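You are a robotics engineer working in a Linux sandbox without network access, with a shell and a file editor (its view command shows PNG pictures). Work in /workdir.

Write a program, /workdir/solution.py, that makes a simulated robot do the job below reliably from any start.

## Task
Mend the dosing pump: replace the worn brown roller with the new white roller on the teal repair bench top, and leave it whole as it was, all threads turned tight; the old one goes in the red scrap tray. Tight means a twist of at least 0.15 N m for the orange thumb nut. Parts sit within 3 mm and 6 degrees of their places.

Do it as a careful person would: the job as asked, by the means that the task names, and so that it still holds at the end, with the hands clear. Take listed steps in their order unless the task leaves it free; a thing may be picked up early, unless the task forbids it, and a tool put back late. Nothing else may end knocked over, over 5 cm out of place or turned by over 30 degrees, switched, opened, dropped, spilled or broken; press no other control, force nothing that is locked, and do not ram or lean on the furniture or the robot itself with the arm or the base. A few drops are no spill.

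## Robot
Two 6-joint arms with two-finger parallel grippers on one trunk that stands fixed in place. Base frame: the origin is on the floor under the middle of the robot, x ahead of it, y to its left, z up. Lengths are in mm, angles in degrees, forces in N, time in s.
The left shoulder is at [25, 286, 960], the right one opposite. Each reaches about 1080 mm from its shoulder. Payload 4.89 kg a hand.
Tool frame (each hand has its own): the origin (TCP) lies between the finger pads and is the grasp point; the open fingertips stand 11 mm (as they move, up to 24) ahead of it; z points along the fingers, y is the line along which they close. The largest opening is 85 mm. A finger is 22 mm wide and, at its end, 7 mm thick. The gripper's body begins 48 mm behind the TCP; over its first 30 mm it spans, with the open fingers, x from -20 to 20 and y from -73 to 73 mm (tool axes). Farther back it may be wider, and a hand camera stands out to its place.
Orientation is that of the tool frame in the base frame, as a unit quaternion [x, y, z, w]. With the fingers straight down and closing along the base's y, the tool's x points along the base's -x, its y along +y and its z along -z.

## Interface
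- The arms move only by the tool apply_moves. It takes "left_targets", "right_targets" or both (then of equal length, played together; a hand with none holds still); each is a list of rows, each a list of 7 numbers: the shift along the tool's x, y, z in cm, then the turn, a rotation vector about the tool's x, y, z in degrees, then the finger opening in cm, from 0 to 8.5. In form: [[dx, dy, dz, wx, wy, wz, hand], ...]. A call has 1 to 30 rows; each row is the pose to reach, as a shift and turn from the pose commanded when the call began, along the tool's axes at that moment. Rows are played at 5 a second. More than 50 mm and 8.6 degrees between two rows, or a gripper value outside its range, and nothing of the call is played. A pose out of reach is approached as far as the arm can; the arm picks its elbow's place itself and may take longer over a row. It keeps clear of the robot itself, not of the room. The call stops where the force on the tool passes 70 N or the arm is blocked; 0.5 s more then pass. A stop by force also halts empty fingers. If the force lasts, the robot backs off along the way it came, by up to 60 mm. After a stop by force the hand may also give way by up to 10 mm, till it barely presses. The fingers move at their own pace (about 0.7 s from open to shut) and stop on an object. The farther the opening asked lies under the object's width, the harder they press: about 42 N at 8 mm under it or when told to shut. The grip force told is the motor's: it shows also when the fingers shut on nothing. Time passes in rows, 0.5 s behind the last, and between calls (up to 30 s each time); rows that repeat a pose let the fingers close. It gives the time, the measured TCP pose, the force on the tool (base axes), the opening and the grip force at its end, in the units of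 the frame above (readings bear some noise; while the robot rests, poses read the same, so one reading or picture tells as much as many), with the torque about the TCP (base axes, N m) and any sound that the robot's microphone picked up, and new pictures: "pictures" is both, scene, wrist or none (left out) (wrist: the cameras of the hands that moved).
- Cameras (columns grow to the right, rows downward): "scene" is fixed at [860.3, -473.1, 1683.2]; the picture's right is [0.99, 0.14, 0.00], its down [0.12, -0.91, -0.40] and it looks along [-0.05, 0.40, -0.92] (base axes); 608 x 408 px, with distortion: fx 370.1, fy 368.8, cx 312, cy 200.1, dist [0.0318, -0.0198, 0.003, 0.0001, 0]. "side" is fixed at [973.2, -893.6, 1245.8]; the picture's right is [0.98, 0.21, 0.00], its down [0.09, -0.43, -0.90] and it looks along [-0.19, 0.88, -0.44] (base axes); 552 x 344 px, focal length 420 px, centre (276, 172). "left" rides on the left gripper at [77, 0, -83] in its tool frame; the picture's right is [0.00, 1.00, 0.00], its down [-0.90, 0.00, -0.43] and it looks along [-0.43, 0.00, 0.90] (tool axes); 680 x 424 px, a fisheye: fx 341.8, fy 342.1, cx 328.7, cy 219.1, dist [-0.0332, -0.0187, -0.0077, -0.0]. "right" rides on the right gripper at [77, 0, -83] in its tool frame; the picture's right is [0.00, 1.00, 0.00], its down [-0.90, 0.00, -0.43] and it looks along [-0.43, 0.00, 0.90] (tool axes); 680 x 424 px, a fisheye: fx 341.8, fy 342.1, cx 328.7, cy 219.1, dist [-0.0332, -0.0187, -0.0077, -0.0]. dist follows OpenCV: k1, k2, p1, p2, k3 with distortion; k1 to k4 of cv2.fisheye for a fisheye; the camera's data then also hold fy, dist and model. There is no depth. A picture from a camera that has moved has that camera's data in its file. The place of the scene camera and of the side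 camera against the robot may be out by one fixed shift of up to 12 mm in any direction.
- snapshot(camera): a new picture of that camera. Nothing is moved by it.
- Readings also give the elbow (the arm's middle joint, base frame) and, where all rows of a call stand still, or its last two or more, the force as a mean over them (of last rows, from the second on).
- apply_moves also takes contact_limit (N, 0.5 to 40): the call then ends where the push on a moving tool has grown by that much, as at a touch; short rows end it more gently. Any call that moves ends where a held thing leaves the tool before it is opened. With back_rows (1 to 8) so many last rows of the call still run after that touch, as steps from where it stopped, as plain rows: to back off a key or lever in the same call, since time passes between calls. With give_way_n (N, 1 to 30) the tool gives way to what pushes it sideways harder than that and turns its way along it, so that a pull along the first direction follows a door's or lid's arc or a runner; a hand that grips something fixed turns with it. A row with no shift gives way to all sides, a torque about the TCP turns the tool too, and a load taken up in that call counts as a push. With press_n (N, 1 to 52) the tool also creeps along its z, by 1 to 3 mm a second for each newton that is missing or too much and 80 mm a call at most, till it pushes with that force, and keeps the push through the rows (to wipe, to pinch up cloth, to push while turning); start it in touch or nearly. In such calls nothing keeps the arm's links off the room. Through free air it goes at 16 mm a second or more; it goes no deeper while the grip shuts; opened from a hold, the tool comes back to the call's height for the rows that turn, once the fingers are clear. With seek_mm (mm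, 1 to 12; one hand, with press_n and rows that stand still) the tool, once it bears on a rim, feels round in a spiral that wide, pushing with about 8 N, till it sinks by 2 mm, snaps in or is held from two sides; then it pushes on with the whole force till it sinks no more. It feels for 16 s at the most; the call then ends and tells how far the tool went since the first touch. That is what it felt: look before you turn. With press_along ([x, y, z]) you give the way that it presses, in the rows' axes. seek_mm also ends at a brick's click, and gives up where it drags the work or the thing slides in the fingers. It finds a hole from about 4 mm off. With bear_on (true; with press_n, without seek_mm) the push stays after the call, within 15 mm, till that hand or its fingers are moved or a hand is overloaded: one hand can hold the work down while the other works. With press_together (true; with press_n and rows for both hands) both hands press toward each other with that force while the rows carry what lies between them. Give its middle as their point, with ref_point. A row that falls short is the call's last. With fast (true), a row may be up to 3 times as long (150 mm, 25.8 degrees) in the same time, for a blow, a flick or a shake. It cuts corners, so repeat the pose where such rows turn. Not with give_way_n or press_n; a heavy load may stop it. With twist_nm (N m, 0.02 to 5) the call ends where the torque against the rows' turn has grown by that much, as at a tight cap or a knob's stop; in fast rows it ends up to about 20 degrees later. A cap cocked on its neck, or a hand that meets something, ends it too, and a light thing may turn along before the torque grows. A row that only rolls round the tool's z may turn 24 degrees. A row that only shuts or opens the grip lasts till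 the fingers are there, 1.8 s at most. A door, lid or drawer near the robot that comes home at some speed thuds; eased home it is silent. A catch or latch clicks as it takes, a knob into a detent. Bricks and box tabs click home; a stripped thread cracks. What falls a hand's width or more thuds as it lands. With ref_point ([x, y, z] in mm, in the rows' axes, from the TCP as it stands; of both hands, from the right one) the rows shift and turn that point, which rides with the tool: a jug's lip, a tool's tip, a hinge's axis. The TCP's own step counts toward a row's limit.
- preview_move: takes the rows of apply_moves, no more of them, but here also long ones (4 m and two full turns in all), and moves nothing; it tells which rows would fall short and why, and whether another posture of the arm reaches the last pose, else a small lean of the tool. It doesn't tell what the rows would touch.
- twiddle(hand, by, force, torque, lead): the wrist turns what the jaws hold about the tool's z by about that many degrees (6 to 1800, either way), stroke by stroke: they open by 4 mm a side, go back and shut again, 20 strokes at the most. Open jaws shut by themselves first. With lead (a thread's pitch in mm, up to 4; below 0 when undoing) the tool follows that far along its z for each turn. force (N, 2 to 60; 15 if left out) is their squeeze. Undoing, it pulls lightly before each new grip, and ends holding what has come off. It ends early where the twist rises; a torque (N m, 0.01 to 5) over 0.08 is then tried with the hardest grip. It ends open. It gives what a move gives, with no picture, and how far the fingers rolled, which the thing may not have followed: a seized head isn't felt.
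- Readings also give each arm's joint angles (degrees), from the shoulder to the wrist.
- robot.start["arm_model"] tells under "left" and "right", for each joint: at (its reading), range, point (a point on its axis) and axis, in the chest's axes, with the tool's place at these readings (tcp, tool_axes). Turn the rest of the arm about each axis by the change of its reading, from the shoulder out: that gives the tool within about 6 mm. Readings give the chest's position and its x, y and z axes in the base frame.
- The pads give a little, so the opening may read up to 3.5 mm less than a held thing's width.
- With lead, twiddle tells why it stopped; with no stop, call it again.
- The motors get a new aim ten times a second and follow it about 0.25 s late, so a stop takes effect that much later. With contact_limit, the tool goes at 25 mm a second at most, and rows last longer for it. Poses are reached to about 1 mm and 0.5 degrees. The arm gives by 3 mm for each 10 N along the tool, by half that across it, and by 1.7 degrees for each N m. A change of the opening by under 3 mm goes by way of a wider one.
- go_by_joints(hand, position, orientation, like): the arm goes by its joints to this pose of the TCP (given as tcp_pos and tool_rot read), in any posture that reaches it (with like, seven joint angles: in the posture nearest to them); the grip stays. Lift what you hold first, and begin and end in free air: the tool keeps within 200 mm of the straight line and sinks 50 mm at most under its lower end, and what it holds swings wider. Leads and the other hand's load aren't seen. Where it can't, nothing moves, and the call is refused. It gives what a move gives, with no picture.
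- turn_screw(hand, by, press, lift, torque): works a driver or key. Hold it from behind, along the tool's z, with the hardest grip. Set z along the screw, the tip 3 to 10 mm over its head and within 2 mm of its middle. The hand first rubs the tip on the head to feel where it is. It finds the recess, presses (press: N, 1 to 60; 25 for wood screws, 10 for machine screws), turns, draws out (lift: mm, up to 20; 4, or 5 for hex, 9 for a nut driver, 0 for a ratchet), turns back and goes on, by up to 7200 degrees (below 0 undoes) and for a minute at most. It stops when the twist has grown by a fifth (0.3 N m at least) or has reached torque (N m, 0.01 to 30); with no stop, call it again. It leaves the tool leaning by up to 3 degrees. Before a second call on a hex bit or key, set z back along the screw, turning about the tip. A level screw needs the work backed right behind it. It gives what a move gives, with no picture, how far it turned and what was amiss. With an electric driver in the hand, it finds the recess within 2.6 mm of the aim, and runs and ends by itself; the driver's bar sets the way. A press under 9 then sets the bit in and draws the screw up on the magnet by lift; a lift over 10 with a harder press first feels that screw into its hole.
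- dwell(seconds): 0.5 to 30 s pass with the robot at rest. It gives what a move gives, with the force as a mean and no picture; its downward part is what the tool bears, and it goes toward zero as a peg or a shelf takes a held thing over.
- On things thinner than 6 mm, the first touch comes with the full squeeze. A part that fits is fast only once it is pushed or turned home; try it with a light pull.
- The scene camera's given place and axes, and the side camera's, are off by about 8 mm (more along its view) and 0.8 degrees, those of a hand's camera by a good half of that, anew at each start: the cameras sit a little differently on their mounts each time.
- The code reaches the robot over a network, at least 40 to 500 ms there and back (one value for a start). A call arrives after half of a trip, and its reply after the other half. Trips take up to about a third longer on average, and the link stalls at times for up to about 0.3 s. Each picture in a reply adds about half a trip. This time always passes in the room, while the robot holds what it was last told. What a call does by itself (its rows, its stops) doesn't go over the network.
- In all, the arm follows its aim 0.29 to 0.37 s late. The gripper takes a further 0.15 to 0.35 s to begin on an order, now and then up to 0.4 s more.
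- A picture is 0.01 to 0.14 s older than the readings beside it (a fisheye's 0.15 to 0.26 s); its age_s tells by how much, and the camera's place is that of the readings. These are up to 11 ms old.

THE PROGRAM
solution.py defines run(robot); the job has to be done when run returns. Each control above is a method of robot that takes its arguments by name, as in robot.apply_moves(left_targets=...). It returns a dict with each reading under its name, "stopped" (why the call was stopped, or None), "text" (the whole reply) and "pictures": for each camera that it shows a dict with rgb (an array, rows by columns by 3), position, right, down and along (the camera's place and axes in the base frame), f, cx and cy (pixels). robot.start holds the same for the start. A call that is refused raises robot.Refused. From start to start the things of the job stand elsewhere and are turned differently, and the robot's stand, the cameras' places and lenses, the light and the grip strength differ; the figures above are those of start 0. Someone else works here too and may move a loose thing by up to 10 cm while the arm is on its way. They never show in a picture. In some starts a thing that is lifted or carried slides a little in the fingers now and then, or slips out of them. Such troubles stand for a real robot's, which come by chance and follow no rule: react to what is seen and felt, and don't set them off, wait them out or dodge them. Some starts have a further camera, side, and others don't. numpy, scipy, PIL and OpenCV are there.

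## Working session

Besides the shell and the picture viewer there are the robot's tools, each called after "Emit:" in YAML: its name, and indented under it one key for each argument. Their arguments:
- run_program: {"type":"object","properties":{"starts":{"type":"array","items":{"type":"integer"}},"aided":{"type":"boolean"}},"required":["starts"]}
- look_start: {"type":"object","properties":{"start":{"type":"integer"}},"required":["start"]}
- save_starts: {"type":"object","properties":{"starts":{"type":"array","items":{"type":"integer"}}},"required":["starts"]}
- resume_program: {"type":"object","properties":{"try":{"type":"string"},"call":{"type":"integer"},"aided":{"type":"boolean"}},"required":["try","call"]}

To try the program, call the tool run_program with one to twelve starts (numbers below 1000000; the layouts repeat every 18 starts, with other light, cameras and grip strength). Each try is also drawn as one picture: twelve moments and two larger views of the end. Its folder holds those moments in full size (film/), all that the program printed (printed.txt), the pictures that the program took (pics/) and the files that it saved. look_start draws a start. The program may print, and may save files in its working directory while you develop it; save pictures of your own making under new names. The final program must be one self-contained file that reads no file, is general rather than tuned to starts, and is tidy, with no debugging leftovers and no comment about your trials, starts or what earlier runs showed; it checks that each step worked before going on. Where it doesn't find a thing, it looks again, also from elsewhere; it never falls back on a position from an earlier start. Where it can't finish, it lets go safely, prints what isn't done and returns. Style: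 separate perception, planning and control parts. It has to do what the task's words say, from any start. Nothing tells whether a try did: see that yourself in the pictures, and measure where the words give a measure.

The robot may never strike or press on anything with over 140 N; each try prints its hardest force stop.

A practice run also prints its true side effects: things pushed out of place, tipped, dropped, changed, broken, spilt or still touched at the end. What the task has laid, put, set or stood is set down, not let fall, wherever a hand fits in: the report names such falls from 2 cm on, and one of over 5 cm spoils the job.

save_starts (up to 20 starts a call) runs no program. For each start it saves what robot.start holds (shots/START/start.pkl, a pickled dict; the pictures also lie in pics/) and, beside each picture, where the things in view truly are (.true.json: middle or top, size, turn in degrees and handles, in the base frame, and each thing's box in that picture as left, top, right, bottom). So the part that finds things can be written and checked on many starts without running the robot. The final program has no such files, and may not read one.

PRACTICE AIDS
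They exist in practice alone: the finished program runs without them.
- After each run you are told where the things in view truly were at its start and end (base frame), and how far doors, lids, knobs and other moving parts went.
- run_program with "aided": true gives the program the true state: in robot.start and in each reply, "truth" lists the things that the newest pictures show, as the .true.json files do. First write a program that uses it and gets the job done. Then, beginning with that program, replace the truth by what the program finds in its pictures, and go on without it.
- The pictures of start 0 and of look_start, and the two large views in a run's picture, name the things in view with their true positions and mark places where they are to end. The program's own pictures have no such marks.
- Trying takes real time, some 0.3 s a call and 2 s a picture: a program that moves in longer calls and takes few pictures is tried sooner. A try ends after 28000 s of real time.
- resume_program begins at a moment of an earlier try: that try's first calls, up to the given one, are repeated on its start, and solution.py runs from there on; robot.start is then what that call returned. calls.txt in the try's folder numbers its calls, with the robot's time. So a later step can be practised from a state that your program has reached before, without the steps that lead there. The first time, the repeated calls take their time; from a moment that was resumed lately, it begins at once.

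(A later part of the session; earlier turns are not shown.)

Emit:
run_program:
  starts: [0,4,5,15]
  aided: true

```text
start 0: the program ran to its end; ended at 564 s after 384 calls; force stops 0; side effects: none; picture: runs/007_start0/film.png
truly, at the start (base frame, mm): white roller middle [714.0, -9.0, 753.0], turned -55.0 degrees; white roller middle [904.0, -156.0, 786.0], turned -45.0 degrees; blue rotor disc middle [886.0, -151.0, 809.0], turned -45.0 degrees; clear pump cover middle [886.0, -151.0, 810.0], turned -45.0 degrees; orange thumb nut middle [846.0, -111.0, 822.0], turned -45.0 degrees; orange thumb nut middle [926.0, -190.0, 822.0], turned -45.0 degrees; worn brown roller middle [873.0, -164.0, 786.0], turned -45.0 degrees; scrap top [1056.0, -278.0, 744.0], turned -45.0 degrees
truly, at the end (base frame, mm): white roller middle [873.0, -164.0, 786.0], turned -56.0 degrees; white roller middle [904.0, -156.0, 786.0], turned -45.0 degrees; blue rotor disc middle [886.0, -150.0, 809.0], turned -45.0 degrees; clear pump cover middle [885.0, -151.0, 810.0], turned -45.0 degrees; orange thumb nut middle [846.0, -111.0, 822.0], turned -14.0 degrees; orange thumb nut middle [925.0, -191.0, 822.0], turned -3.0 degrees; worn brown roller middle [1041.0, -279.0, 757.0], turned -82.0 degrees; scrap top [1056.0, -278.0, 744.0], turned -45.0 degrees; dosing pump middle [902.0, -134.0, 783.0], turned -45.0 degrees; red scrap tray middle [1056.0, -278.0, 753.0], turned -45.0 degrees; leaflet middle [1080.0, 38.0, 873.0], turned -38.0 degrees
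5.3 | tcp_pos: [925.5, -190.6, 840.8] | contact_force: [0.2, -0.7, 0.3] | torque: [0.03, 0.0, -0.03] | width: 24.9 | grasp_force: 30.2 | stopped in row 10 (right hand): the torque grew by the amount asked; the commanded pose is now the measured one
roll 3 sim 1.5 real 6.3 J7 -10.9 t 548.4 pos [ 925.5 -190.6  840.8] err [0. 0. 0.] [ 0.01 -0.   -0.68] w 24.9 gf 40.7 F [ 0.7  0.1 -0.7] T [ 0.01 -0.03  0.05] stop 
roll 3 sim 1.5 real 5.1 J7 -8.1 t 549.9 pos [ 925.5 -190.6  840.8] err [0. 0. 0.] [ 0.03 -0.01 -0.91] w 24.9 gf 41.1 F [-0.2  0.4  0.8] T [-0.02  0.01  0.07] stop 
roll 3 sim 1.5 real 5.7 J7 -4.9 t 551.4 pos [ 925.5 -190.6  840.8] err [0. 0. 0.] [ 0.16 -0.   -0.68] w 24.9 gf 40.9 F [-0.1 -0.5  0.8] T [-0.02  0.01  0.06] stop 
roll 3 sim 1.4 real 4.7 J7 -2.2 t 552.8 pos [ 925.5 -190.7  840.7] err [ 0.  -0.1 -0.1] [ 0.17 -0.01 -0.81] w 24.9 gf 40.9 F [-0.7  1.6  0. ] T [ 0.06 -0.04  0.08] stop 
roll 3 sim 1.5 real 6.6 J7 1.0 t 554.3 pos [ 925.5 -190.6  840.7] err [ 0.   0.  -0.1] [ 0.3  -0.02 -0.82] w 24.9 gf 41.1 F [-1.4 -1.9  1.3] T [ 0.27  0.08 -0.02] stop 
roll 3 sim 1.5 real 7.0 J7 4.0 t 555.8 pos [ 925.5 -190.7  840.7] err [ 0.  -0.1 -0.1] [ 0.2  -0.04 -0.73] w 24.9 gf 41.0 F [-0.3  1.9 -0.6] T [-0.17  0.    0.18] stop 
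roll 3 sim 1.5 real 5.1 J7 6.9 t 557.3 pos [ 925.5 -190.7  840.6] err [ 0.  -0.1 -0.2] [ 0.32 -0.05 -0.98] w 24.9 gf 41.7 F [ 0.5 -1.4  0.5] T [-0.31  0.03  0.15] stop 
roll 3 sim 1.5 real 5.2 J7 9.9 t 558.8 pos [ 925.5 -190.7  840.6] err [ 0.  -0.1 -0.2] [ 0.34 -0.07 -1.  ] w 24.9 gf 41.2 F [ 1.   1.7 -0.2] T [0.05 0.04 0.16] stop 
   truth nut_done [('orange thumb nut', [846.0, -111.0, 822.0], -14.0, 0), ('orange thumb nut', [925.0, -191.0, 822.0], -3.0, 0)]
roll -50 sim 1.4 real 1.0 J7 -39.5 t 562.8 pos [ 925.4 -190.5  879.4] err [-0.1  0.1 -0.6] [ 0.13  0.22 -0.79] w 39.5 gf 0.1 F [0.1 0.  0.2] T [0. 0. 0.] stop 
   truth end [('white roller', [873.0, -164.0, 786.0], -56.0, 0), ('white roller', [904.0, -156.0, 786.0], -45.0, 0), ('white roller', [881.0, -133.0, 786.0], -45.0, 0), ('blue rotor disc', [886.0, -150.0, 809.0], -45.0, 0), ('clear pump cover', [885.0, -151.0, 810.0], -45.0, 0), ('orange thumb nut', [846.0, -111.0, 822.0], -14.0, 0), ('orange thumb nut', [925.0, -191.0, 822.0], -3.0, 0), ('worn brown roller', [1041.0, -279.0, 757.0], -82.0, 0), ('dosing pump', [902.0, -134.0, 783.0], -45.0, 0), ('red scrap tray', [1056.0, -278.0, 753.0], -45.0, 0), ('leaflet', [1080.0, 38.0, 873.0], -38.0, 0)]
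end 1245.1607275009155

start 4: the program ran to its end; ended at 675 s after 373 calls; force stops 0; side effects: none; picture: runs/007_start4/film.png
truly, at the start (base frame, mm): white roller middle [674.0, -107.0, 753.0], turned 81.0 degrees; white roller middle [846.0, -239.0, 786.0], turned -45.0 degrees; blue rotor disc middle [851.0, -257.0, 809.0], turned -45.0 degrees; clear pump cover middle [851.0, -257.0, 810.0], turned -45.0 degrees; orange thumb nut middle [811.0, -217.0, 822.0], turned -45.0 degrees; orange thumb nut middle [890.0, -296.0, 822.0], turned -45.0 degrees; worn brown roller middle [837.0, -270.0, 786.0], turned -45.0 degrees; scrap top [1020.0, -384.0, 744.0], turned -45.0 degrees
truly, at the end (base frame, mm): white roller middle [835.0, -272.0, 786.0], turned 80.0 degrees; blue rotor disc middle [850.0, -258.0, 809.0], turned -46.0 degrees; clear pump cover middle [849.0, -258.0, 810.0], turned -46.0 degrees; orange thumb nut middle [810.0, -218.0, 822.0], turned -21.0 degrees; orange thumb nut middle [888.0, -299.0, 822.0], turned -8.0 degrees; worn brown roller middle [1005.0, -385.0, 757.0], turned -88.0 degrees; scrap top [1020.0, -384.0, 744.0], turned -45.0 degrees; dosing pump middle [866.0, -242.0, 783.0], turned -46.0 degrees; red scrap tray middle [1020.0, -384.0, 753.0], turned -45.0 degrees; leaflet middle [1076.0, -9.0, 873.0], turned -45.0 degrees
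 -218.0, 822.0], -21.0, 0), ('orange thumb nut', [888.0, -299.0, 822.0], 14.0, 0)]
t: 649.8 | tcp_pos: [888.2, -298.5, 839.6] | contact_force: [-1.4, 0.1, 0.3] | torque: [0.15, -0.09, -0.1] | width: 24.7 | grasp_force: 33.1 | stopped in row 10 (right hand): the torque grew by the amount asked; the commanded pose is now the measured one
roll 3 sim 1.7 real 7.5 J7 -11.5 t 653.1 pos [ 888.3 -298.5  839.5] err [ 0.1  0.  -0.1] [ 0.11  0.24 -0.93] w 24.7 gf 32.5 F [ 0.7 -2.1  0.5] T [0.09 0.11 0.08] stop 
roll 3 sim 1.8 real 6.0 J7 -8.6 t 654.9 pos [ 888.3 -298.5  839.4] err [ 0.1  0.  -0.2] [ 0.14  0.24 -1.05] w 24.7 gf 32.6 F [-1.3 -1.7  0.6] T [0.28 0.07 0.04] stop 
roll 3 sim 1.7 real 6.2 J7 -5.5 t 656.6 pos [ 888.3 -298.5  839.3] err [ 0.1  0.  -0.3] [ 0.29  0.24 -0.96] w 24.7 gf 31.8 F [-0.4 -1.7  0.5] T [0.05 0.18 0.08] stop 
roll 3 sim 1.9 real 6.4 J7 -2.4 t 658.5 pos [ 888.3 -298.6  839.2] err [ 0.1 -0.1 -0.4] [ 0.2   0.34 -0.86] w 24.7 gf 32.6 F [-1.9 -1.4 -0.4] T [-0.05 -0.11  0.14] stop 
roll 3 sim 1.7 real 6.3 J7 0.2 t 660.2 pos [ 888.3 -298.6  839.1] err [ 0.1 -0.1 -0.5] [ 0.23  0.33 -1.23] w 24.7 gf 32.6 F [-0.6 -1.8 -0.1] T [ 0.16 -0.03  0.11] stop 
roll 3 sim 2.6 real 8.2 J7 3.4 t 662.8 pos [ 888.4 -298.9  839.1] err [ 0.2 -0.4 -0.5] [ 0.26  0.32 -1.13] w 24.7 gf 31.8 F [-0.6 -0.8  0.9] T [-0.44  0.04  0.17] stop 
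roll 3 sim 2.5 real 7.7 J7 6.3 t 665.3 pos [ 888.4 -298.9  839.1] err [ 0.2 -0.4 -0.5] [ 0.3   0.42 -1.26] w 24.7 gf 32.7 F [ 1.2 -0.2 -2. ] T [-0.36  0.11  0.2 ] stop 
roll 3 sim 1.7 real 5.6 J7 9.3 t 667.0 pos [ 888.4 -298.9  839.2] err [ 0.2 -0.4 -0.4] [ 0.31  0.18 -1.27] w 24.7 gf 32.9 F [ 0.2 -0.9 -3.2] T [-0.17  0.18  0.28] stop 
   truth nut_done [('orange thumb nut', [810.0, -218.0, 822.0], -21.0, 0), ('orange thumb nut', [888.0, -299.0, 822.0], -8.0, 0)]
roll -56 sim 2.0 real 1.0 J7 -46.8 t 672.9 pos [ 888.3 -298.2  880.3] err [0.1 0.3 0.3] [ 0.11  0.25 -1.05] w 39.6 gf 0.0 F [ 0.  -0.7 -0.3] T [0.   0.01 0.01] stop 
   truth end [('white roller', [835.0, -272.0, 786.0], 80.0, 0), ('blue rotor disc', [850.0, -258.0, 809.0], -46.0, 0), ('clear pump cover', [849.0, -258.0, 810.0], -46.0, 0), ('orange thumb nut', [810.0, -218.0, 822.0], -21.0, 0), ('orange thumb nut', [888.0, -299.0, 822.0], -8.0, 0), ('worn brown roller', [1005.0, -385.0, 757.0], -88.0, 0), ('dosing pump', [866.0, -242.0, 783.0], -46.0, 0), ('red scrap tray', [1020.0, -384.0, 753.0], -45.0, 0), ('leaflet', [1076.0, -9.0, 873.0], -45.0, 0)]
end 1442.89914560318

start 5: the program ran to its end; ended at 422 s after 231 calls; force stops 0; side effects: none; picture: runs/007_start5/film.png
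truly, at the start (base frame, mm): white roller middle [680.0, 11.0, 753.0], turned -110.0 degrees; white roller middle [881.0, -132.0, 786.0], turned -45.0 degrees; blue rotor disc middle [886.0, -151.0, 809.0], turned -45.0 degrees; clear pump cover middle [886.0, -151.0, 810.0], turned -45.0 degrees; orange thumb nut middle [846.0, -111.0, 822.0], turned -45.0 degrees; orange thumb nut middle [926.0, -190.0, 822.0], turned -45.0 degrees; worn brown roller middle [873.0, -164.0, 786.0], turned -45.0 degrees; scrap top [1056.0, -278.0, 744.0], turned -45.0 degrees; dosing pump middle [903.0, -134.0, 783.0], turned -45.0 degrees
truly, at the end (base frame, mm): white roller middle [680.0, 11.0, 753.0], turned -110.0 degrees; white roller middle [904.0, -155.0, 786.0], turned -45.0 degrees; white roller middle [881.0, -132.0, 786.0], turned -45.0 degrees; blue rotor disc middle [897.0, -346.0, 750.0], turned -45.0 degrees; clear pump cover middle [783.0, -337.0, 744.0], turned -45.0 degrees; orange thumb nut middle [785.0, -236.0, 747.0], turned 10.0 degrees; orange thumb nut middle [845.0, -290.0, 747.0], turned 19.0 degrees; worn brown roller middle [1041.0, -279.0, 757.0], turned -82.0 degrees; scrap top [1056.0, -278.0, 744.0], turned -45.0 degrees; dosing pump middle [903.0, -134.0, 783.0], turned -45.0 degrees
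rip [('white roller', [680.0, 11.0, 753.0], -110.0, 0), ('white roller', [904.0, -155.0, 786.0], -45.0, 0), ('white roller', [881.0, -132.0, 786.0], -45.0, 0)]
white up t 394.3 pos [686.5   3.6 887.1] err [ 33.  -41.4 499.8] [ 0.02  0.26 -0.18] w 0.1 gf 31.6 F [-0.6 -0.2 -0.9] T [ 0.01 -0.01 -0.02] stop 
   truth white_lifted [('white roller', [680.0, 11.0, 753.0], -110.0, 0), ('white roller', [904.0, -155.0, 786.0], -45.0, 0), ('white roller', [881.0, -132.0, 786.0], -45.0, 0)]
   truth white_pre [('white roller', [680.0, 11.0, 753.0], -110.0, 0), ('white roller', [904.0, -155.0, 786.0], -45.0, 0), ('white roller', [881.0, -132.0, 786.0], -45.0, 0)]
   settled [ -6.6   9.9 -80.9]
grip 0 sim 2.5 real 1.5 t 411.3 pos [686.6   1.1 854.9] err [ 39.3 -54.5 553.1] [ 0.15 -0.06 -0.18] w 0.0 gf 31.3 F [-0.3 -0.4 -1. ] T [ 0.   -0.05  0.03] stop 
   truth white_grip [('white roller', [680.0, 11.0, 753.0], -110.0, 0), ('white roller', [904.0, -155.0, 786.0], -45.0, 0), ('white roller', [881.0, -132.0, 786.0], -45.0, 0)]
white up t 413.9 pos [685.7   1.6 875.2] err [ 38.4 -54.  553.4] [ 0.15 -0.06 -0.18] w 0.0 gf 31.3 F [ 0.4 -0.7  0.6] T [0.   0.01 0.01] stop 
   truth white_lifted [('white roller', [680.0, 11.0, 753.0], -110.0, 0), ('white roller', [904.0, -155.0, 786.0], -45.0, 0), ('white roller', [881.0, -132.0, 786.0], -45.0, 0)]
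ABORT pick t 417.6 pos [ 708.7  -32.  1223.5] err [ 28.7 -43.  429.5] [ 0.13 -0.32 -0.18] w 40.0 gf 0.0 F [ 0.7 -0.9  0.7] T [ 0.05 -0.04  0.01] stop 
   truth lost [('white roller', [680.0, 11.0, 753.0], -110.0, 0), ('white roller', [904.0, -155.0, 786.0], -45.0, 0), ('white roller', [881.0, -132.0, 786.0], -45.0, 0), ('blue rotor disc', [897.0, -346.0, 750.0], -45.0, 0), ('clear pump cover', [783.0, -337.0, 744.0], -45.0, 0), ('orange thumb nut', [785.0, -236.0, 747.0], 10.0, 0), ('orange thumb nut', [845.0, -290.0, 747.0], 19.0, 0), ('worn brown roller', [1041.0, -279.0, 757.0], -82.0, 0), ('dosing pump', [903.0, -134.0, 783.0], -45.0, 0)]
   truth lost2 [('white roller', [680.0, 11.0, 753.0], -110.0, 0), ('white roller', [904.0, -155.0, 786.0], -45.0, 0), ('white roller', [881.0, -132.0, 786.0], -45.0, 0), ('blue rotor disc', [897.0, -346.0, 750.0], -45.0, 0), ('clear pump cover', [783.0, -337.0, 744.0], -45.0, 0), ('orange thumb nut', [785.0, -236.0, 747.0], 10.0, 0), ('orange thumb nut', [845.0, -290.0, 747.0], 19.0, 0), ('worn brown roller', [1041.0, -279.0, 757.0], -82.0, 0), ('dosing pump', [903.0, -134.0, 783.0], -45.0, 0)]

start 15: the program ran to its end; ended at 359 s after 221 calls; force stops 0; side effects: none; picture: runs/007_start15/film.png
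truly, at the start (base frame, mm): white roller middle [805.0, -26.0, 753.0], turned -133.0 degrees; blue rotor disc middle [886.0, -221.0, 809.0], turned -45.0 degrees; clear pump cover middle [886.0, -222.0, 810.0], turned -45.0 degrees; orange thumb nut middle [846.0, -182.0, 822.0], turned -45.0 degrees; orange thumb nut middle [926.0, -261.0, 822.0], turned -45.0 degrees; worn brown roller middle [873.0, -235.0, 786.0], turned -45.0 degrees; scrap top [960.0, -351.0, 744.0], turned 48.0 degrees
truly, at the end (base frame, mm): white roller middle [872.0, -235.0, 786.0], turned -133.0 degrees; white roller middle [904.0, -226.0, 786.0], turned -45.0 degrees; white roller middle [881.0, -203.0, 786.0], turned -45.0 degrees; blue rotor disc middle [895.0, -416.0, 762.0], turned -43.0 degrees; clear pump cover middle [785.0, -408.0, 744.0], turned -45.0 degrees; orange thumb nut middle [786.0, -303.0, 747.0], turned 11.0 degrees; orange thumb nut middle [842.0, -363.0, 747.0], turned 22.0 degrees; worn brown roller middle [945.0, -351.0, 757.0], turned -86.0 degrees; scrap top [961.0, -350.0, 744.0], turned 48.0 degrees; red scrap tray middle [961.0, -350.0, 753.0], turned 48.0 degrees; dosing pump middle [903.0, -205.0, 783.0], turned -45.0 degrees
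6.0], -45.0, 0), ('white roller', [881.0, -203.0, 786.0], -45.0, 0)]
white up t 332.9 pos [805.  -25.9 793.7] err [-0.2  0.9 -0.3] [-0.04  0.11  0.33] w 19.1 gf 34.6 F [0.4 0.2 0.1] T [0.01 0.01 0.02] stop 
   truth white_lifted [('white roller', [805.0, -26.0, 773.0], -133.0, 0), ('white roller', [904.0, -226.0, 786.0], -45.0, 0), ('white roller', [881.0, -203.0, 786.0], -45.0, 0)]
   settled [-0.  -0.1  0.2]
   truth white_over [('white roller', [872.0, -234.0, 822.0], -133.0, 0), ('white roller', [904.0, -226.0, 786.0], -45.0, 0), ('white roller', [881.0, -203.0, 786.0], -45.0, 0)]
white insert t 346.7 pos [ 872.1 -234.3  806.4] err [0. 0. 0.] [0. 0. 0.] w 19.1 gf 34.8 F [ 0.5 -0.2  0.1] T [-0.02  0.01 -0.03] stop stopped in row 27 (right hand): the force on the tool changed by as mu
   truth white_touch [('white roller', [872.0, -235.0, 786.0], -133.0, 0), ('white roller', [904.0, -226.0, 786.0], -45.0, 0), ('white roller', [881.0, -203.0, 786.0], -45.0, 0)]
   truth white_in [('white roller', [872.0, -235.0, 786.0], -133.0, 0), ('white roller', [904.0, -226.0, 786.0], -45.0, 0), ('white roller', [881.0, -203.0, 786.0], -45.0, 0)]
   truth blue rotor disc_pre [('blue rotor disc', [895.0, -416.0, 762.0], -43.0, 29)]
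ABORT tilted t 355.4 pos [ 897.5 -414.8  814. ] err [ 0.9  0.4 -1. ] [ 0.11  0.04 -0.18] w 40.1 gf 0.1 F [ 0.3  0.2 -0.6] T [-0.02 -0.03  0.02] stop 
   truth lost [('white roller', [872.0, -235.0, 786.0], -133.0, 0), ('white roller', [904.0, -226.0, 786.0], -45.0, 0), ('white roller', [881.0, -203.0, 786.0], -45.0, 0), ('blue rotor disc', [895.0, -416.0, 762.0], -43.0, 29), ('clear pump cover', [785.0, -408.0, 744.0], -45.0, 0), ('orange thumb nut', [786.0, -303.0, 747.0], 11.0, 0), ('orange thumb nut', [842.0, -363.0, 747.0], 22.0, 0), ('worn brown roller', [945.0, -351.0, 757.0], -86.0, 0), ('red scrap tray', [961.0, -350.0, 753.0], 48.0, 0), ('dosing pump', [903.0, -205.0, 783.0], -45.0, 0)]
   truth lost2 [('white roller', [872.0, -235.0, 786.0], -133.0, 0), ('white roller', [904.0, -226.0, 786.0], -45.0, 0), ('white roller', [881.0, -203.0, 786.0], -45.0, 0), ('blue rotor disc', [895.0, -416.0, 762.0], -43.0, 29), ('clear pump cover', [785.0, -408.0, 744.0], -45.0, 0), ('orange thumb nut', [786.0, -303.0, 747.0], 11.0, 0), ('orange thumb nut', [842.0, -363.0, 747.0], 22.0, 0), ('worn brown roller', [945.0, -351.0, 757.0], -86.0, 0), ('red scrap tray', [961.0, -350.0, 753.0], 48.0, 0), ('dosing pump', [903.0, -205.0, 783.0], -45.0, 0)]
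```

```bash
cd /workdir; ls runs | tail -4; grep -E "^(wall|nuts off|stripped|cover on|end|ABORT)" runs/007*/printed.txt | cut -c1-250
```

```text
007_start0
007_start15
007_start4
007_start5
runs/007_start0/printed.txt:wall 1723.8161208629608
runs/007_start0/printed.txt:nuts off 449.5502746105194
runs/007_start0/printed.txt:stripped 583.723902463913
runs/007_start0/printed.txt:cover on 743.6772921085358
runs/007_start0/printed.txt:end 1245.1607275009155
runs/007_start15/printed.txt:wall 1723.7879133224487
runs/007_start15/printed.txt:nuts off 502.6240487098694
runs/007_start15/printed.txt:stripped 657.5416514873505
runs/007_start15/printed.txt:ABORT tilted t 355.4 pos [ 897.5 -414.8  814. ] err [ 0.9  0.4 -1. ] [ 0.11  0.04 -0.18] w 40.1 gf 0.1 F [ 0.3  0.2 -0.6] T [-0.02 -0.03  0.02] stop 
runs/007_start4/printed.txt:wall 1723.7419831752777
runs/007_start4/printed.txt:nuts off 481.277156829834
runs/007_start4/printed.txt:stripped 630.1119840145111
runs/007_start4/printed.txt:cover on 786.2003087997437
runs/007_start4/printed.txt:end 1442.89914560318
runs/007_start5/printed.txt:wall 1724.1281037330627
runs/007_start5/printed.txt:nuts off 511.46566796302795
runs/007_start5/printed.txt:stripped 682.2819285392761
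runs/007_start5/printed.txt:ABORT pick t 417.6 pos [ 708.7  -32.  1223.5] err [ 28.7 -43.  429.5] [ 0.13 -0.32 -0.18] w 40.0 gf 0.0 F [ 0.7 -0.9  0.7] T [ 0.05 -0.04  0.01] stop 
```

```bash
cd /workdir; mkdir -p dev/data; for s in 0 4 5 15; do mkdir -p dev/data/r7_$s; cp runs/007_start$s/s*.pkl dev/data/r7_$s/; done
f(){ sed 's/orange thumb //g; s/\.0,/,/g; s/\.0\]/]/g; s/stopped in row \([0-9]*\) (right hand): the/R\1/; s/  */ /g; s/sim [0-9.]* real [0-9.]* //' ; }
echo S5; grep -n -A6 "tray_done" runs/007_start5/printed.txt | f | cut -c1-200;  sed -n '175,192p' runs/007_start5/calls.txt | tr '\n' ';'; echo; echo S15; grep -E "disc" runs/007_start15/printed.txt | f | cut -c1-200 | head -7; grep -A1 "disc_held" runs/007_start15/printed.txt | tail -1 | f; for s in 0 4; do echo S$s; grep -E "insert|mean force|since|sank|torque grew by the amount asked;|^pull" runs/007_start$s/printed.txt | f | cut -c1-230; done
```

```text
S5
79: truth tray_done [('worn brown roller', [1041, -279, 757], -82, 0)]
80-stripped 682.2819285392761
81- truth white_pre [('white roller', [680, 11, 753], -110, 0), ('white roller', [904, -155, 786], -45, 0), ('white roller', [881, -132, 786], -45, 0)]
82- settled [ -5.8 7.9 -94.6]
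83-grip 0 t 373.8 pos [685.8 3.1 868.6] err [ 19.7 -26.9 321.6] [-0.24 0.27 -0.39] w 0.0 gf 31.5 F [0.8 0.3 0.1] T [-0.04 0. -0.01] stop 
84- truth white_grip [('white roller', [680, 11, 753], -110, 0), ('white roller', [904, -155, 786], -45, 0), ('white roller', [881, -132, 786], -45, 0)]
85-white up t 376.4 pos [686.5 2.4 888.1] err [ 20.4 -27.6 321.1] [-0.24 0.27 -0.28] w 0.0 gf 31.2 F [ 0.1 0. -0.4] T [0.02 0. 0. ] stop 
175 343.9 s apply_moves;176 346.7 s apply_moves;177 348.4 s apply_moves;178 350.3 s apply_moves;179 350.7 s snapshot;180 352.6 s apply_moves;181 355.1 s apply_moves;182 355.5 s snapshot;183 357.2 s apply_moves;184 357.6 s snapshot;185 359.1 s apply_moves;186 359.6 s snapshot;187 362.3 s apply_moves;188 363.6 s apply_moves;189 364.0 s snapshot;190 365.5 s apply_moves;191 365.9 s snapshot;192 367.4 s apply_moves;
S15
 truth disc_pre [('blue rotor disc', [886, -221, 809], -45, 0)]
 truth disc_grip [('blue rotor disc', [886, -221, 809], -45, 0)]
disc up t 270.2 pos [ 885.6 -221.2 866.7] err [ 0.1 0.4 -0. ] [-0.04 0.11 0.18] w 18.0 gf 35.3 F [ 1. 0.7 -0.5] T [ 0. -0.03 0. ] stop 
 truth disc_lifted [('blue rotor disc', [885, -221, 844], -45, 0)]
 truth disc_held [('blue rotor disc', [898, -415, 767], -44, 19)]
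 truth disc_parked30 [('blue rotor disc', [895, -416, 762], -43, 29)]
 truth blue rotor disc_pre [('blue rotor disc', [895, -416, 762], -43, 29)]
set t 275.7 pos [ 897.3 -415.6 789.9] err [0. 0. 0.] [0. 0. 0.] w 18.0 gf 34.9 F [-0.4 -0.7 1.5] T [ 0.01 -0.04 -0.02] stop R2 force on the tool changed by as muc
S0
pull t 75.1 pos [ 847. -111.1 845.6] err [0. 0. 0.] [0. 0. 0.] w 25.5 gf 25.3 F [-1.4 -0.1 -0.7] T [ 0.01 0.01 -0.03] stop R3 force on the tool changed by as muc
pull t 86.9 pos [ 846. -109.6 860.9] err [-0.5 1. 0.4] [-0.23 0.11 -0.13] w 24.8 gf 19.7 F [0.6 0.2 0.4] T [ 0. 0.03 -0.01] stop 
pull t 160.9 pos [ 925.2 -190.5 845.7] err [0. 0. 0.] [0. 0. 0.] w 24.9 gf 20.6 F [ 0.4 -0.4 -0.7] T [-0.01 0.01 0. ] stop R3 force on the tool changed by as muc
pull t 173.2 pos [ 924.6 -189.8 861. ] err [0.2 0.1 0.5] [-0.11 0.12 0.09] w 25.4 gf 20.4 F [-0.7 0.6 0.3] T [-0.04 -0.02 0.01] stop 
white insert t 299.1 pos [ 872.7 -164.1 806.8] err [0. 0. 0.] [0. 0. 0.] w 19.3 gf 42.1 F [ 0.1 -0.4 0.4] T [ 0. 0.03 -0.03] stop R27 force on the tool changed by as mu
blue rotor disc insert t 328.5 pos [ 885.2 -150.6 831.6] err [0. 0. 0.] [0. 0. 0.] w 18.1 gf 41.5 F [-0.2 -0.3 1. ] T [ 0.02 -0.02 0.03] stop R10 force on the tool changed by as mu
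clear pump cover insert t 358.5 pos [ 885.5 -150.9 835.9] err [0. 0. 0.] [0. 0. 0.] w 56.2 gf 41.6 F [ 0.5 -0.5 0.9] T [-0.02 -0.01 0.01] stop R15 force on the tool changed by as mu
t: 362.8 | tcp_pos: [885.5, -151.1, 827] | contact_force: [0.2, -0.3, 1.9] | mean force: [-0.43, -0.23, 5.59] | torque: [0.18, 0.14, 0] | width: 56.2 | grasp_force: 42.4 | the right tool went since the first touch: [0.2, -0.3, -9]
nut insert t 391.7 pos [ 846.1 -111.2 846.4] err [0. 0. 0.] [0. 0. 0.] w 26.0 gf 42.2 F [0.6 0.6 0.1] T [-0.02 0.03 -0.01] stop R10 force on the tool changed by as mu
pull t 399.9 pos [ 846.7 -110.7 845.4] err [0. 0. 0.] [0. 0. 0.] w 25.7 gf 41.1 F [ 0.8 1.1 -0.5] T [-0.06 -0.03 -0.02] stop R2 force on the tool changed by as muc
roll 336 J7 -12.2 t 452.8 pos [ 846.3 -111.2 841. ] err [0. 0. 0.] [0. 0. 0.] w 24.8 gf 31.0 F [0.1 1.9 0.3] T [ 0.01 0.08 -0.22] stop R10 torque grew by the amount asked; t
t: 452.8 | tcp_pos: [846.3, -111.2, 841] | contact_force: [0.1, 1.9, 0.3] | torque: [0.01, 0.08, -0.22] | width: 24.8 | grasp_force: 31.0 | R10 torque grew by the amount asked; the commanded pose is now the measured one
nut insert t 484.8 pos [ 925.4 -190.6 846.7] err [0. 0. 0.] [0. 0. 0.] w 25.6 gf 42.1 F [ 0.2 0.3 -0.2] T [-0.02 -0.03 0.02] stop R8 force on the tool changed by as muc
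pull t 493.6 pos [ 925.5 -190.8 845.9] err [0. 0. 0.] [0. 0. 0.] w 25.6 gf 41.5 F [-1.7 1.2 -0.6] T [-0.25 -0.15 -0.01] stop R3 force on the tool changed by as muc
roll 336 J7 -13.4 t 545.3 pos [ 925.5 -190.6 840.8] err [0. 0. 0.] [0. 0. 0.] w 24.9 gf 30.2 F [ 0.2 -0.7 0.3] T [ 0.03 0. -0.03] stop R10 torque grew by the amount asked; t
t: 545.3 | tcp_pos: [925.5, -190.6, 840.8] | contact_force: [0.2, -0.7, 0.3] | torque: [0.03, 0, -0.03] | width: 24.9 | grasp_force: 30.2 | R10 torque grew by the amount asked; the commanded pose is now the measured one
S4
pull t 85.0 pos [ 811.2 -217.3 845.2] err [0. 0. 0.] [0. 0. 0.] w 24.8 gf 20.2 F [-0.7 0.6 0.1] T [-0.03 0.01 -0.03] stop R3 force on the tool changed by as muc
pull t 98.0 pos [ 811.4 -216.8 860.4] err [-0. 0.3 -0.1] [ 0.1 -0.24 -0.1 ] w 25.8 gf 29.1 F [-1. -0.2 0. ] T [ 0.01 -0.01 -0.03] stop 
pull t 183.9 pos [ 891.2 -296.6 845.2] err [0. 0. 0.] [0. 0. 0.] w 25.0 gf 20.2 F [ 0.1 -0.4 0.5] T [-0.03 0.01 0.02] stop R3 force on the tool changed by as muc
pull t 196.8 pos [ 891.2 -296.2 859.3] err [-0.5 0.4 -0.5] [ 0.18 -0.48 -0.06] w 25.9 gf 29.1 F [-0.1 -0.4 -0.7] T [ 0.01 0.02 -0.01] stop 
white insert t 350.1 pos [ 837.1 -270.6 806.6] err [0. 0. 0.] [0. 0. 0.] w 18.8 gf 33.8 F [0.3 0.2 0.6] T [ 0.01 -0.03 0. ] stop R27 force on the tool changed by as mu
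blue rotor disc insert t 379.4 pos [ 851.1 -256.4 831.1] err [0. 0. 0.] [0. 0. 0.] w 18.1 gf 34.0 F [-0.1 0. 0. ] T [-0.03 0.02 0.01] stop R10 force on the tool changed by as mu
clear pump cover insert t 417.0 pos [ 850.6 -256.2 827. ] err [0. 0. 0.] [0. 0. 0.] w 56.1 gf 34.1 F [0.1 0.8 1.1] T [-0.05 -0.08 -0.02] stop R20 force on the tool changed by as mu
nut insert t 448.5 pos [ 811.3 -217.6 845.7] err [0. 0. 0.] [0. 0. 0.] w 25.4 gf 34.0 F [-0.2 0.4 0.2] T [ 0.08 0.08 -0.08] stop R10 force on the tool changed by as mu
pull t 459.1 pos [ 812.3 -217.3 844.2] err [0. 0. 0.] [0. 0. 0.] w 25.4 gf 33.4 F [-1. 0.1 -1.6] T [-0.06 0.02 0.03] stop R3 force on the tool changed by as muc
roll 336 J7 1.8 t 515.8 pos [ 810.7 -217.7 839.7] err [0. 0. 0.] [0. 0. 0.] w 24.8 gf 31.6 F [-1.3 0.6 0.1] T [ 0.05 0.05 -0.05] stop R11 torque grew by the amount asked; t
t: 515.8 | tcp_pos: [810.7, -217.7, 839.7] | contact_force: [-1.3, 0.6, 0.1] | torque: [0.05, 0.05, -0.05] | width: 24.8 | grasp_force: 31.6 | R11 torque grew by the amount asked; the commanded pose is now the measured one
nut insert t 565.9 pos [ 890.5 -296.8 850.3] err [0. 0. 0.] [0. 0. 0.] w 24.8 gf 34.4 F [-1.2 -0.1 0.9] T [-0.02 0. 0.02] stop R8 force on the tool changed by as muc
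t: 582.1 | tcp_pos: [887.1, -299, 845.3] | contact_force: [-0.9, -0.3, 1.2] | mean force: [-0.59, -0.61, 6.82] | torque: [-0.04, 0.01, 0.02] | width: 24.8 | grasp_force: 34.2 | the right tool went since the first touch: [-3.1, -2.
pull t 592.0 pos [ 887.3 -298.9 843.9] err [0. 0. 0.] [0. 0. 0.] w 24.8 gf 33.8 F [-0.7 0.6 -0.9] T [0.04 0.03 0.01] stop R3 force on the tool changed by as muc
roll 336 J7 -13.5 t 649.8 pos [ 888.2 -298.5 839.6] err [0. 0. 0.] [0. 0. 0.] w 24.7 gf 33.1 F [-1.4 0.1 0.3] T [ 0.15 -0.09 -0.1 ] stop R10 torque grew by the amount asked; t
t: 649.8 | tcp_pos: [888.2, -298.5, 839.6] | contact_force: [-1.4, 0.1, 0.3] | torque: [0.15, -0.09, -0.1] | width: 24.7 | grasp_force: 33.1 | R10 torque grew by the amount asked; the commanded pose is now the measured one
```

```bash
cd /workdir; f(){ sed 's/orange thumb //g; s/\.0,/,/g; s/\.0\]/]/g; s/stopped in row \([0-9]*\) (right hand): the/R\1/; s/  */ /g; s/sim [0-9.]* real [0-9.]* //' ; }; grep -A48 -m1 "^nut insert" runs/007_start0/printed.txt | f | grep -v "^roll -33" | cut -c1-170 | head -28; ls dev/data/r7_0 | sed 's/.pkl//; s/^s0*//' | tr '\n' ' '
```

```text
nut insert t 391.7 pos [ 846.1 -111.2 846.4] err [0. 0. 0.] [0. 0. 0.] w 26.0 gf 42.2 F [0.6 0.6 0.1] T [-0.02 0.03 -0.01] stop R10 force on the tool changed by as mu
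 truth nut_touch [('nut', [846, -111, 828], 10, 0), ('nut', [843, -293, 747], 18, 0)]
roll 336 J7 167.6 t 398.8 pos [ 846.7 -110.7 845.4] err [ 0.6 0.5 -0.1] [-0.38 0.15 -0.25] w 25.7 gf 41.6 F [-0.2 1.9 -0.8] T [-0.02 0.03 0. ] stop 
 truth screw [('nut', [846, -111, 827], 36, 0), ('nut', [843, -293, 747], 18, 0)]
pull t 399.9 pos [ 846.7 -110.7 845.4] err [0. 0. 0.] [0. 0. 0.] w 25.7 gf 41.1 F [ 0.8 1.1 -0.5] T [-0.06 -0.03 -0.02] stop R2 force on the tool changed by as muc
roll 336 J7 168.4 t 409.6 pos [ 846.1 -111.3 845. ] err [-0. -0.1 0.5] [ 0.36 -0.04 0.42] w 24.7 gf 25.2 F [-0.4 3.7 -0.2] T [-0.01 -0.01 0.01] stop 
 truth screw [('nut', [846, -111, 826], 60, 0), ('nut', [843, -293, 747], 18, 0)]
roll 336 J7 168.1 t 418.6 pos [ 846.1 -111.1 844.4] err [-0. 0.1 0.8] [ 0.52 -0.24 0.18] w 25.9 gf 32.8 F [-0.1 3.7 -0.5] T [-0.07 -0.03 0.01] stop 
 truth screw [('nut', [846, -111, 825], 84, 0), ('nut', [843, -293, 747], 18, 0)]
roll 336 J7 168.1 t 427.5 pos [ 846.5 -111.2 843.3] err [0.4 0. 0.6] [ 0.5 -0.13 0.18] w 25.4 gf 32.8 F [0. 4.8 0.1] T [-0.18 -0.05 0.02] stop 
 truth screw [('nut', [846, -111, 824], 107, 0), ('nut', [843, -293, 747], 18, 0)]
roll 336 J7 168.3 t 436.9 pos [ 845.7 -111.2 842.4] err [-0.4 0. 0.7] [ 0.41 -0.27 0.41] w 24.7 gf 25.1 F [0.3 2.9 0.3] T [-0.06 0. 0.01] stop 
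 truth screw [('nut', [846, -111, 823], 131, 0), ('nut', [843, -293, 747], 18, 0)]
roll 336 J7 168.3 t 445.6 pos [ 845.9 -111.3 841.2] err [-0.2 -0.1 0.4] [0.31 0.18 0.21] w 25.9 gf 32.9 F [1.2 3.8 0.2] T [0. 0.03 0.04] stop 
 truth screw [('nut', [846, -111, 822], 155, 0), ('nut', [843, -293, 747], 18, 0)]
roll 336 J7 -12.2 t 452.8 pos [ 846.3 -111.2 841. ] err [0. 0. 0.] [0. 0. 0.] w 24.8 gf 31.0 F [0.1 1.9 0.3] T [ 0.01 0.08 -0.22] stop R10 torque grew by the amount asked
 truth screw [('nut', [846, -111, 822], -10, 0), ('nut', [843, -293, 747], 18, 0)]
t: 452.8 | tcp_pos: [846.3, -111.2, 841] | contact_force: [0.1, 1.9, 0.3] | torque: [0.01, 0.08, -0.22] | width: 24.8 | grasp_force: 31.0 | R10 torque grew by the amount 
roll 3 J7 -12.4 t 455.9 pos [ 846.3 -111.2 841. ] err [0. 0. 0.] [ 0.13 -0.09 -3.34] w 24.8 gf 40.7 F [1.3 0.9 0.2] T [0.21 0.16 0.11] stop 
roll 3 J7 -9.3 t 457.4 pos [ 846.3 -111.2 841. ] err [0. 0. 0.] [ 0. -0.01 -3.19] w 24.8 gf 40.8 F [-1.4 1.7 0.8] T [-0.1 0.09 0.27] stop 
 truth nut_done [('nut', [846, -111, 822], -14, 0), ('nut', [843, -293, 747], 18, 0)]
roll 173 J7 151.7 t 464.1 pos [ 853.1 -292.2 880.2] err [ 9.5 -0.1 0.2] [-0.29 0.28 -2.77] w 45.0 gf 0.1 F [-0.4 -0.1 0.3] T [-0.01 -0.01 0.03] stop 
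 truth nut_pre [('nut', [846, -111, 822], -14, 0), ('nut', [843, -293, 747], 18, 0)]
 settled [-0.3 0.6 -0.1]
grip 0 t 473.2 pos [ 843.3 -293.6 766.1] err [ 9.9 -0.8 -0.4] [-0.29 0.28 -3.02] w 25.6 gf 41.8 F [-0.2 -0.7 0.3] T [-0.01 -0.06 0.03] stop 
 truth nut_grip [('nut', [846, -111, 822], -14, 0), ('nut', [843, -294, 748], 19, 1)]
nut up t 474.8 pos [ 843.3 -293.7 785.7] err [ 9.9 -0.9 -0.8] [-0.29 0.28 -3.02] w 25.6 gf 42.2 F [-0.5 -0.1 0.1] T [0.01 0.04 0. ] stop 
 truth nut_lifted [('nut', [846, -111, 822], -14, 0), ('nut', [843, -294, 767], 19, 1)]
1_pump_high 2_pump 3_pump 4_pump 5_pump 6_nut_lifted 7_nut_held 8_nut_parked30 9_nut_parked70 10_nut_lifted 11_nut_held 12_nut_parked30 13_nut_parked70 14_nonuts 15_cover_pre 16_cover_pre1 17_cover_pre2 18_cover_grip 19_cover_lifted 20_cover_held 21_cover_parked30 22_cover_parked70 23_cover_side 24_nocover 25_disc_pre 26_disc_pre1 27_disc_pre2 28_disc_grip 29_disc_lifted 30_disc_held 31_disc_parked30 32_disc_parked70 33_nodisc 34_worn_pre 35_worn_pre 36_worn_pre1 37_worn_pre2 38_worn_grip 39_worn_lifted 40_worn_lifted2 41_tray_over 42_tray_done 43_noworn 44_pin 45_white_pre 46_white_pre1 47_white_pre2 48_white_grip 49_white_lifted 50_white_over 51_white_touch 52_white_in 53_white_in2 54_blue_rotor_disc_pre 55_blue_rotor_disc_pre1 56_blue_rotor_disc_pre2 57_blue_rotor_disc_grip 58_blue_rotor_disc_lifted 59_blue_rotor_disc_over 60_blue_rotor_disc_touch 61_blue_rotor_disc_in 62_clear_pump_cover_pre 63_clear_pump_cover_pre1 64_clear_pump_cover_pre2 65_clear_pump_cover_grip 66_clear_pump_cover_lifted 67_clear_pump_cover_over 68_clear_pump_cover_touch 69_clear_pump_cover_seek 70_clear_pump_cover_in 71_nut_pre 72_nut_pre1 73_nut_pre2 74_nut_grip 75_nut_lifted 76_nut_over 77_nut_touch 78_screw 79_screw 80_screw 81_screw 82_screw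 83_screw 84_screw 85_nut_done 86_nut_pre 87_nut_pre1 88_nut_pre2 89_nut_grip 90_nut_lifted 91_nut_over 92_nut_touch 93_screw 94_screw 95_screw 96_screw 97_screw 98_screw 99_screw 100_nut_done 101_end 
```

```bash
cd /workdir; cat > dev/data.py <<'E'
import pickle, glob, cv2, numpy as np
def load(run, n):
    f = glob.glob(f'/workdir/dev/data/{run}/s{n:03d}_*.pkl')[0]
    d = pickle.load(open(f, 'rb')); d['pic']['rgb'] = cv2.imdecode(d['pic']['rgb'], 1); d['n'] = n; d['run'] = run
    return d
def find(run, tag):
    return [load(run, int(f.split('/')[-1][1:4])) for f in sorted(glob.glob(f'/workdir/dev/data/{run}/s???_{tag}.pkl'))]
def sheet(ims, cols, out='/workdir/dev/m1.png', labels=None):
    ims = [np.ascontiguousarray(i) for i in ims]
    if labels:
        for i, l in zip(ims, labels): cv2.putText(i, str(l), (3, 12), 0, 0.42, (255, 255, 0), 1)
    h = max(i.shape[0] for i in ims); w = max(i.shape[1] for i in ims)
    ims = [cv2.copyMakeBorder(i, 0, h - i.shape[0], 0, w - i.shape[1], 0) for i in ims]
    while len(ims) % cols: ims.append(ims[0] * 0)
    cv2.imwrite(out, np.vstack([np.hstack(ims[i:i + cols]) for i in range(0, len(ims), cols)])[..., ::-1])
E
cd dev; python3 -c "
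from data import *
L=[('r7_0',n) for n in (18,19,20,21,22,23,24,28,30,32,33,38,44,50,52,59)]
D=[load(*l) for l in L]
sheet([cv2.resize(d['pic']['rgb'][::-1,::-1][20:380,150:550],None,fx=1.15,fy=1.15,interpolation=cv2.INTER_CUBIC) for d in D],4,labels=[d['tag'] for d in D])
"
```

```text
(no output)
```

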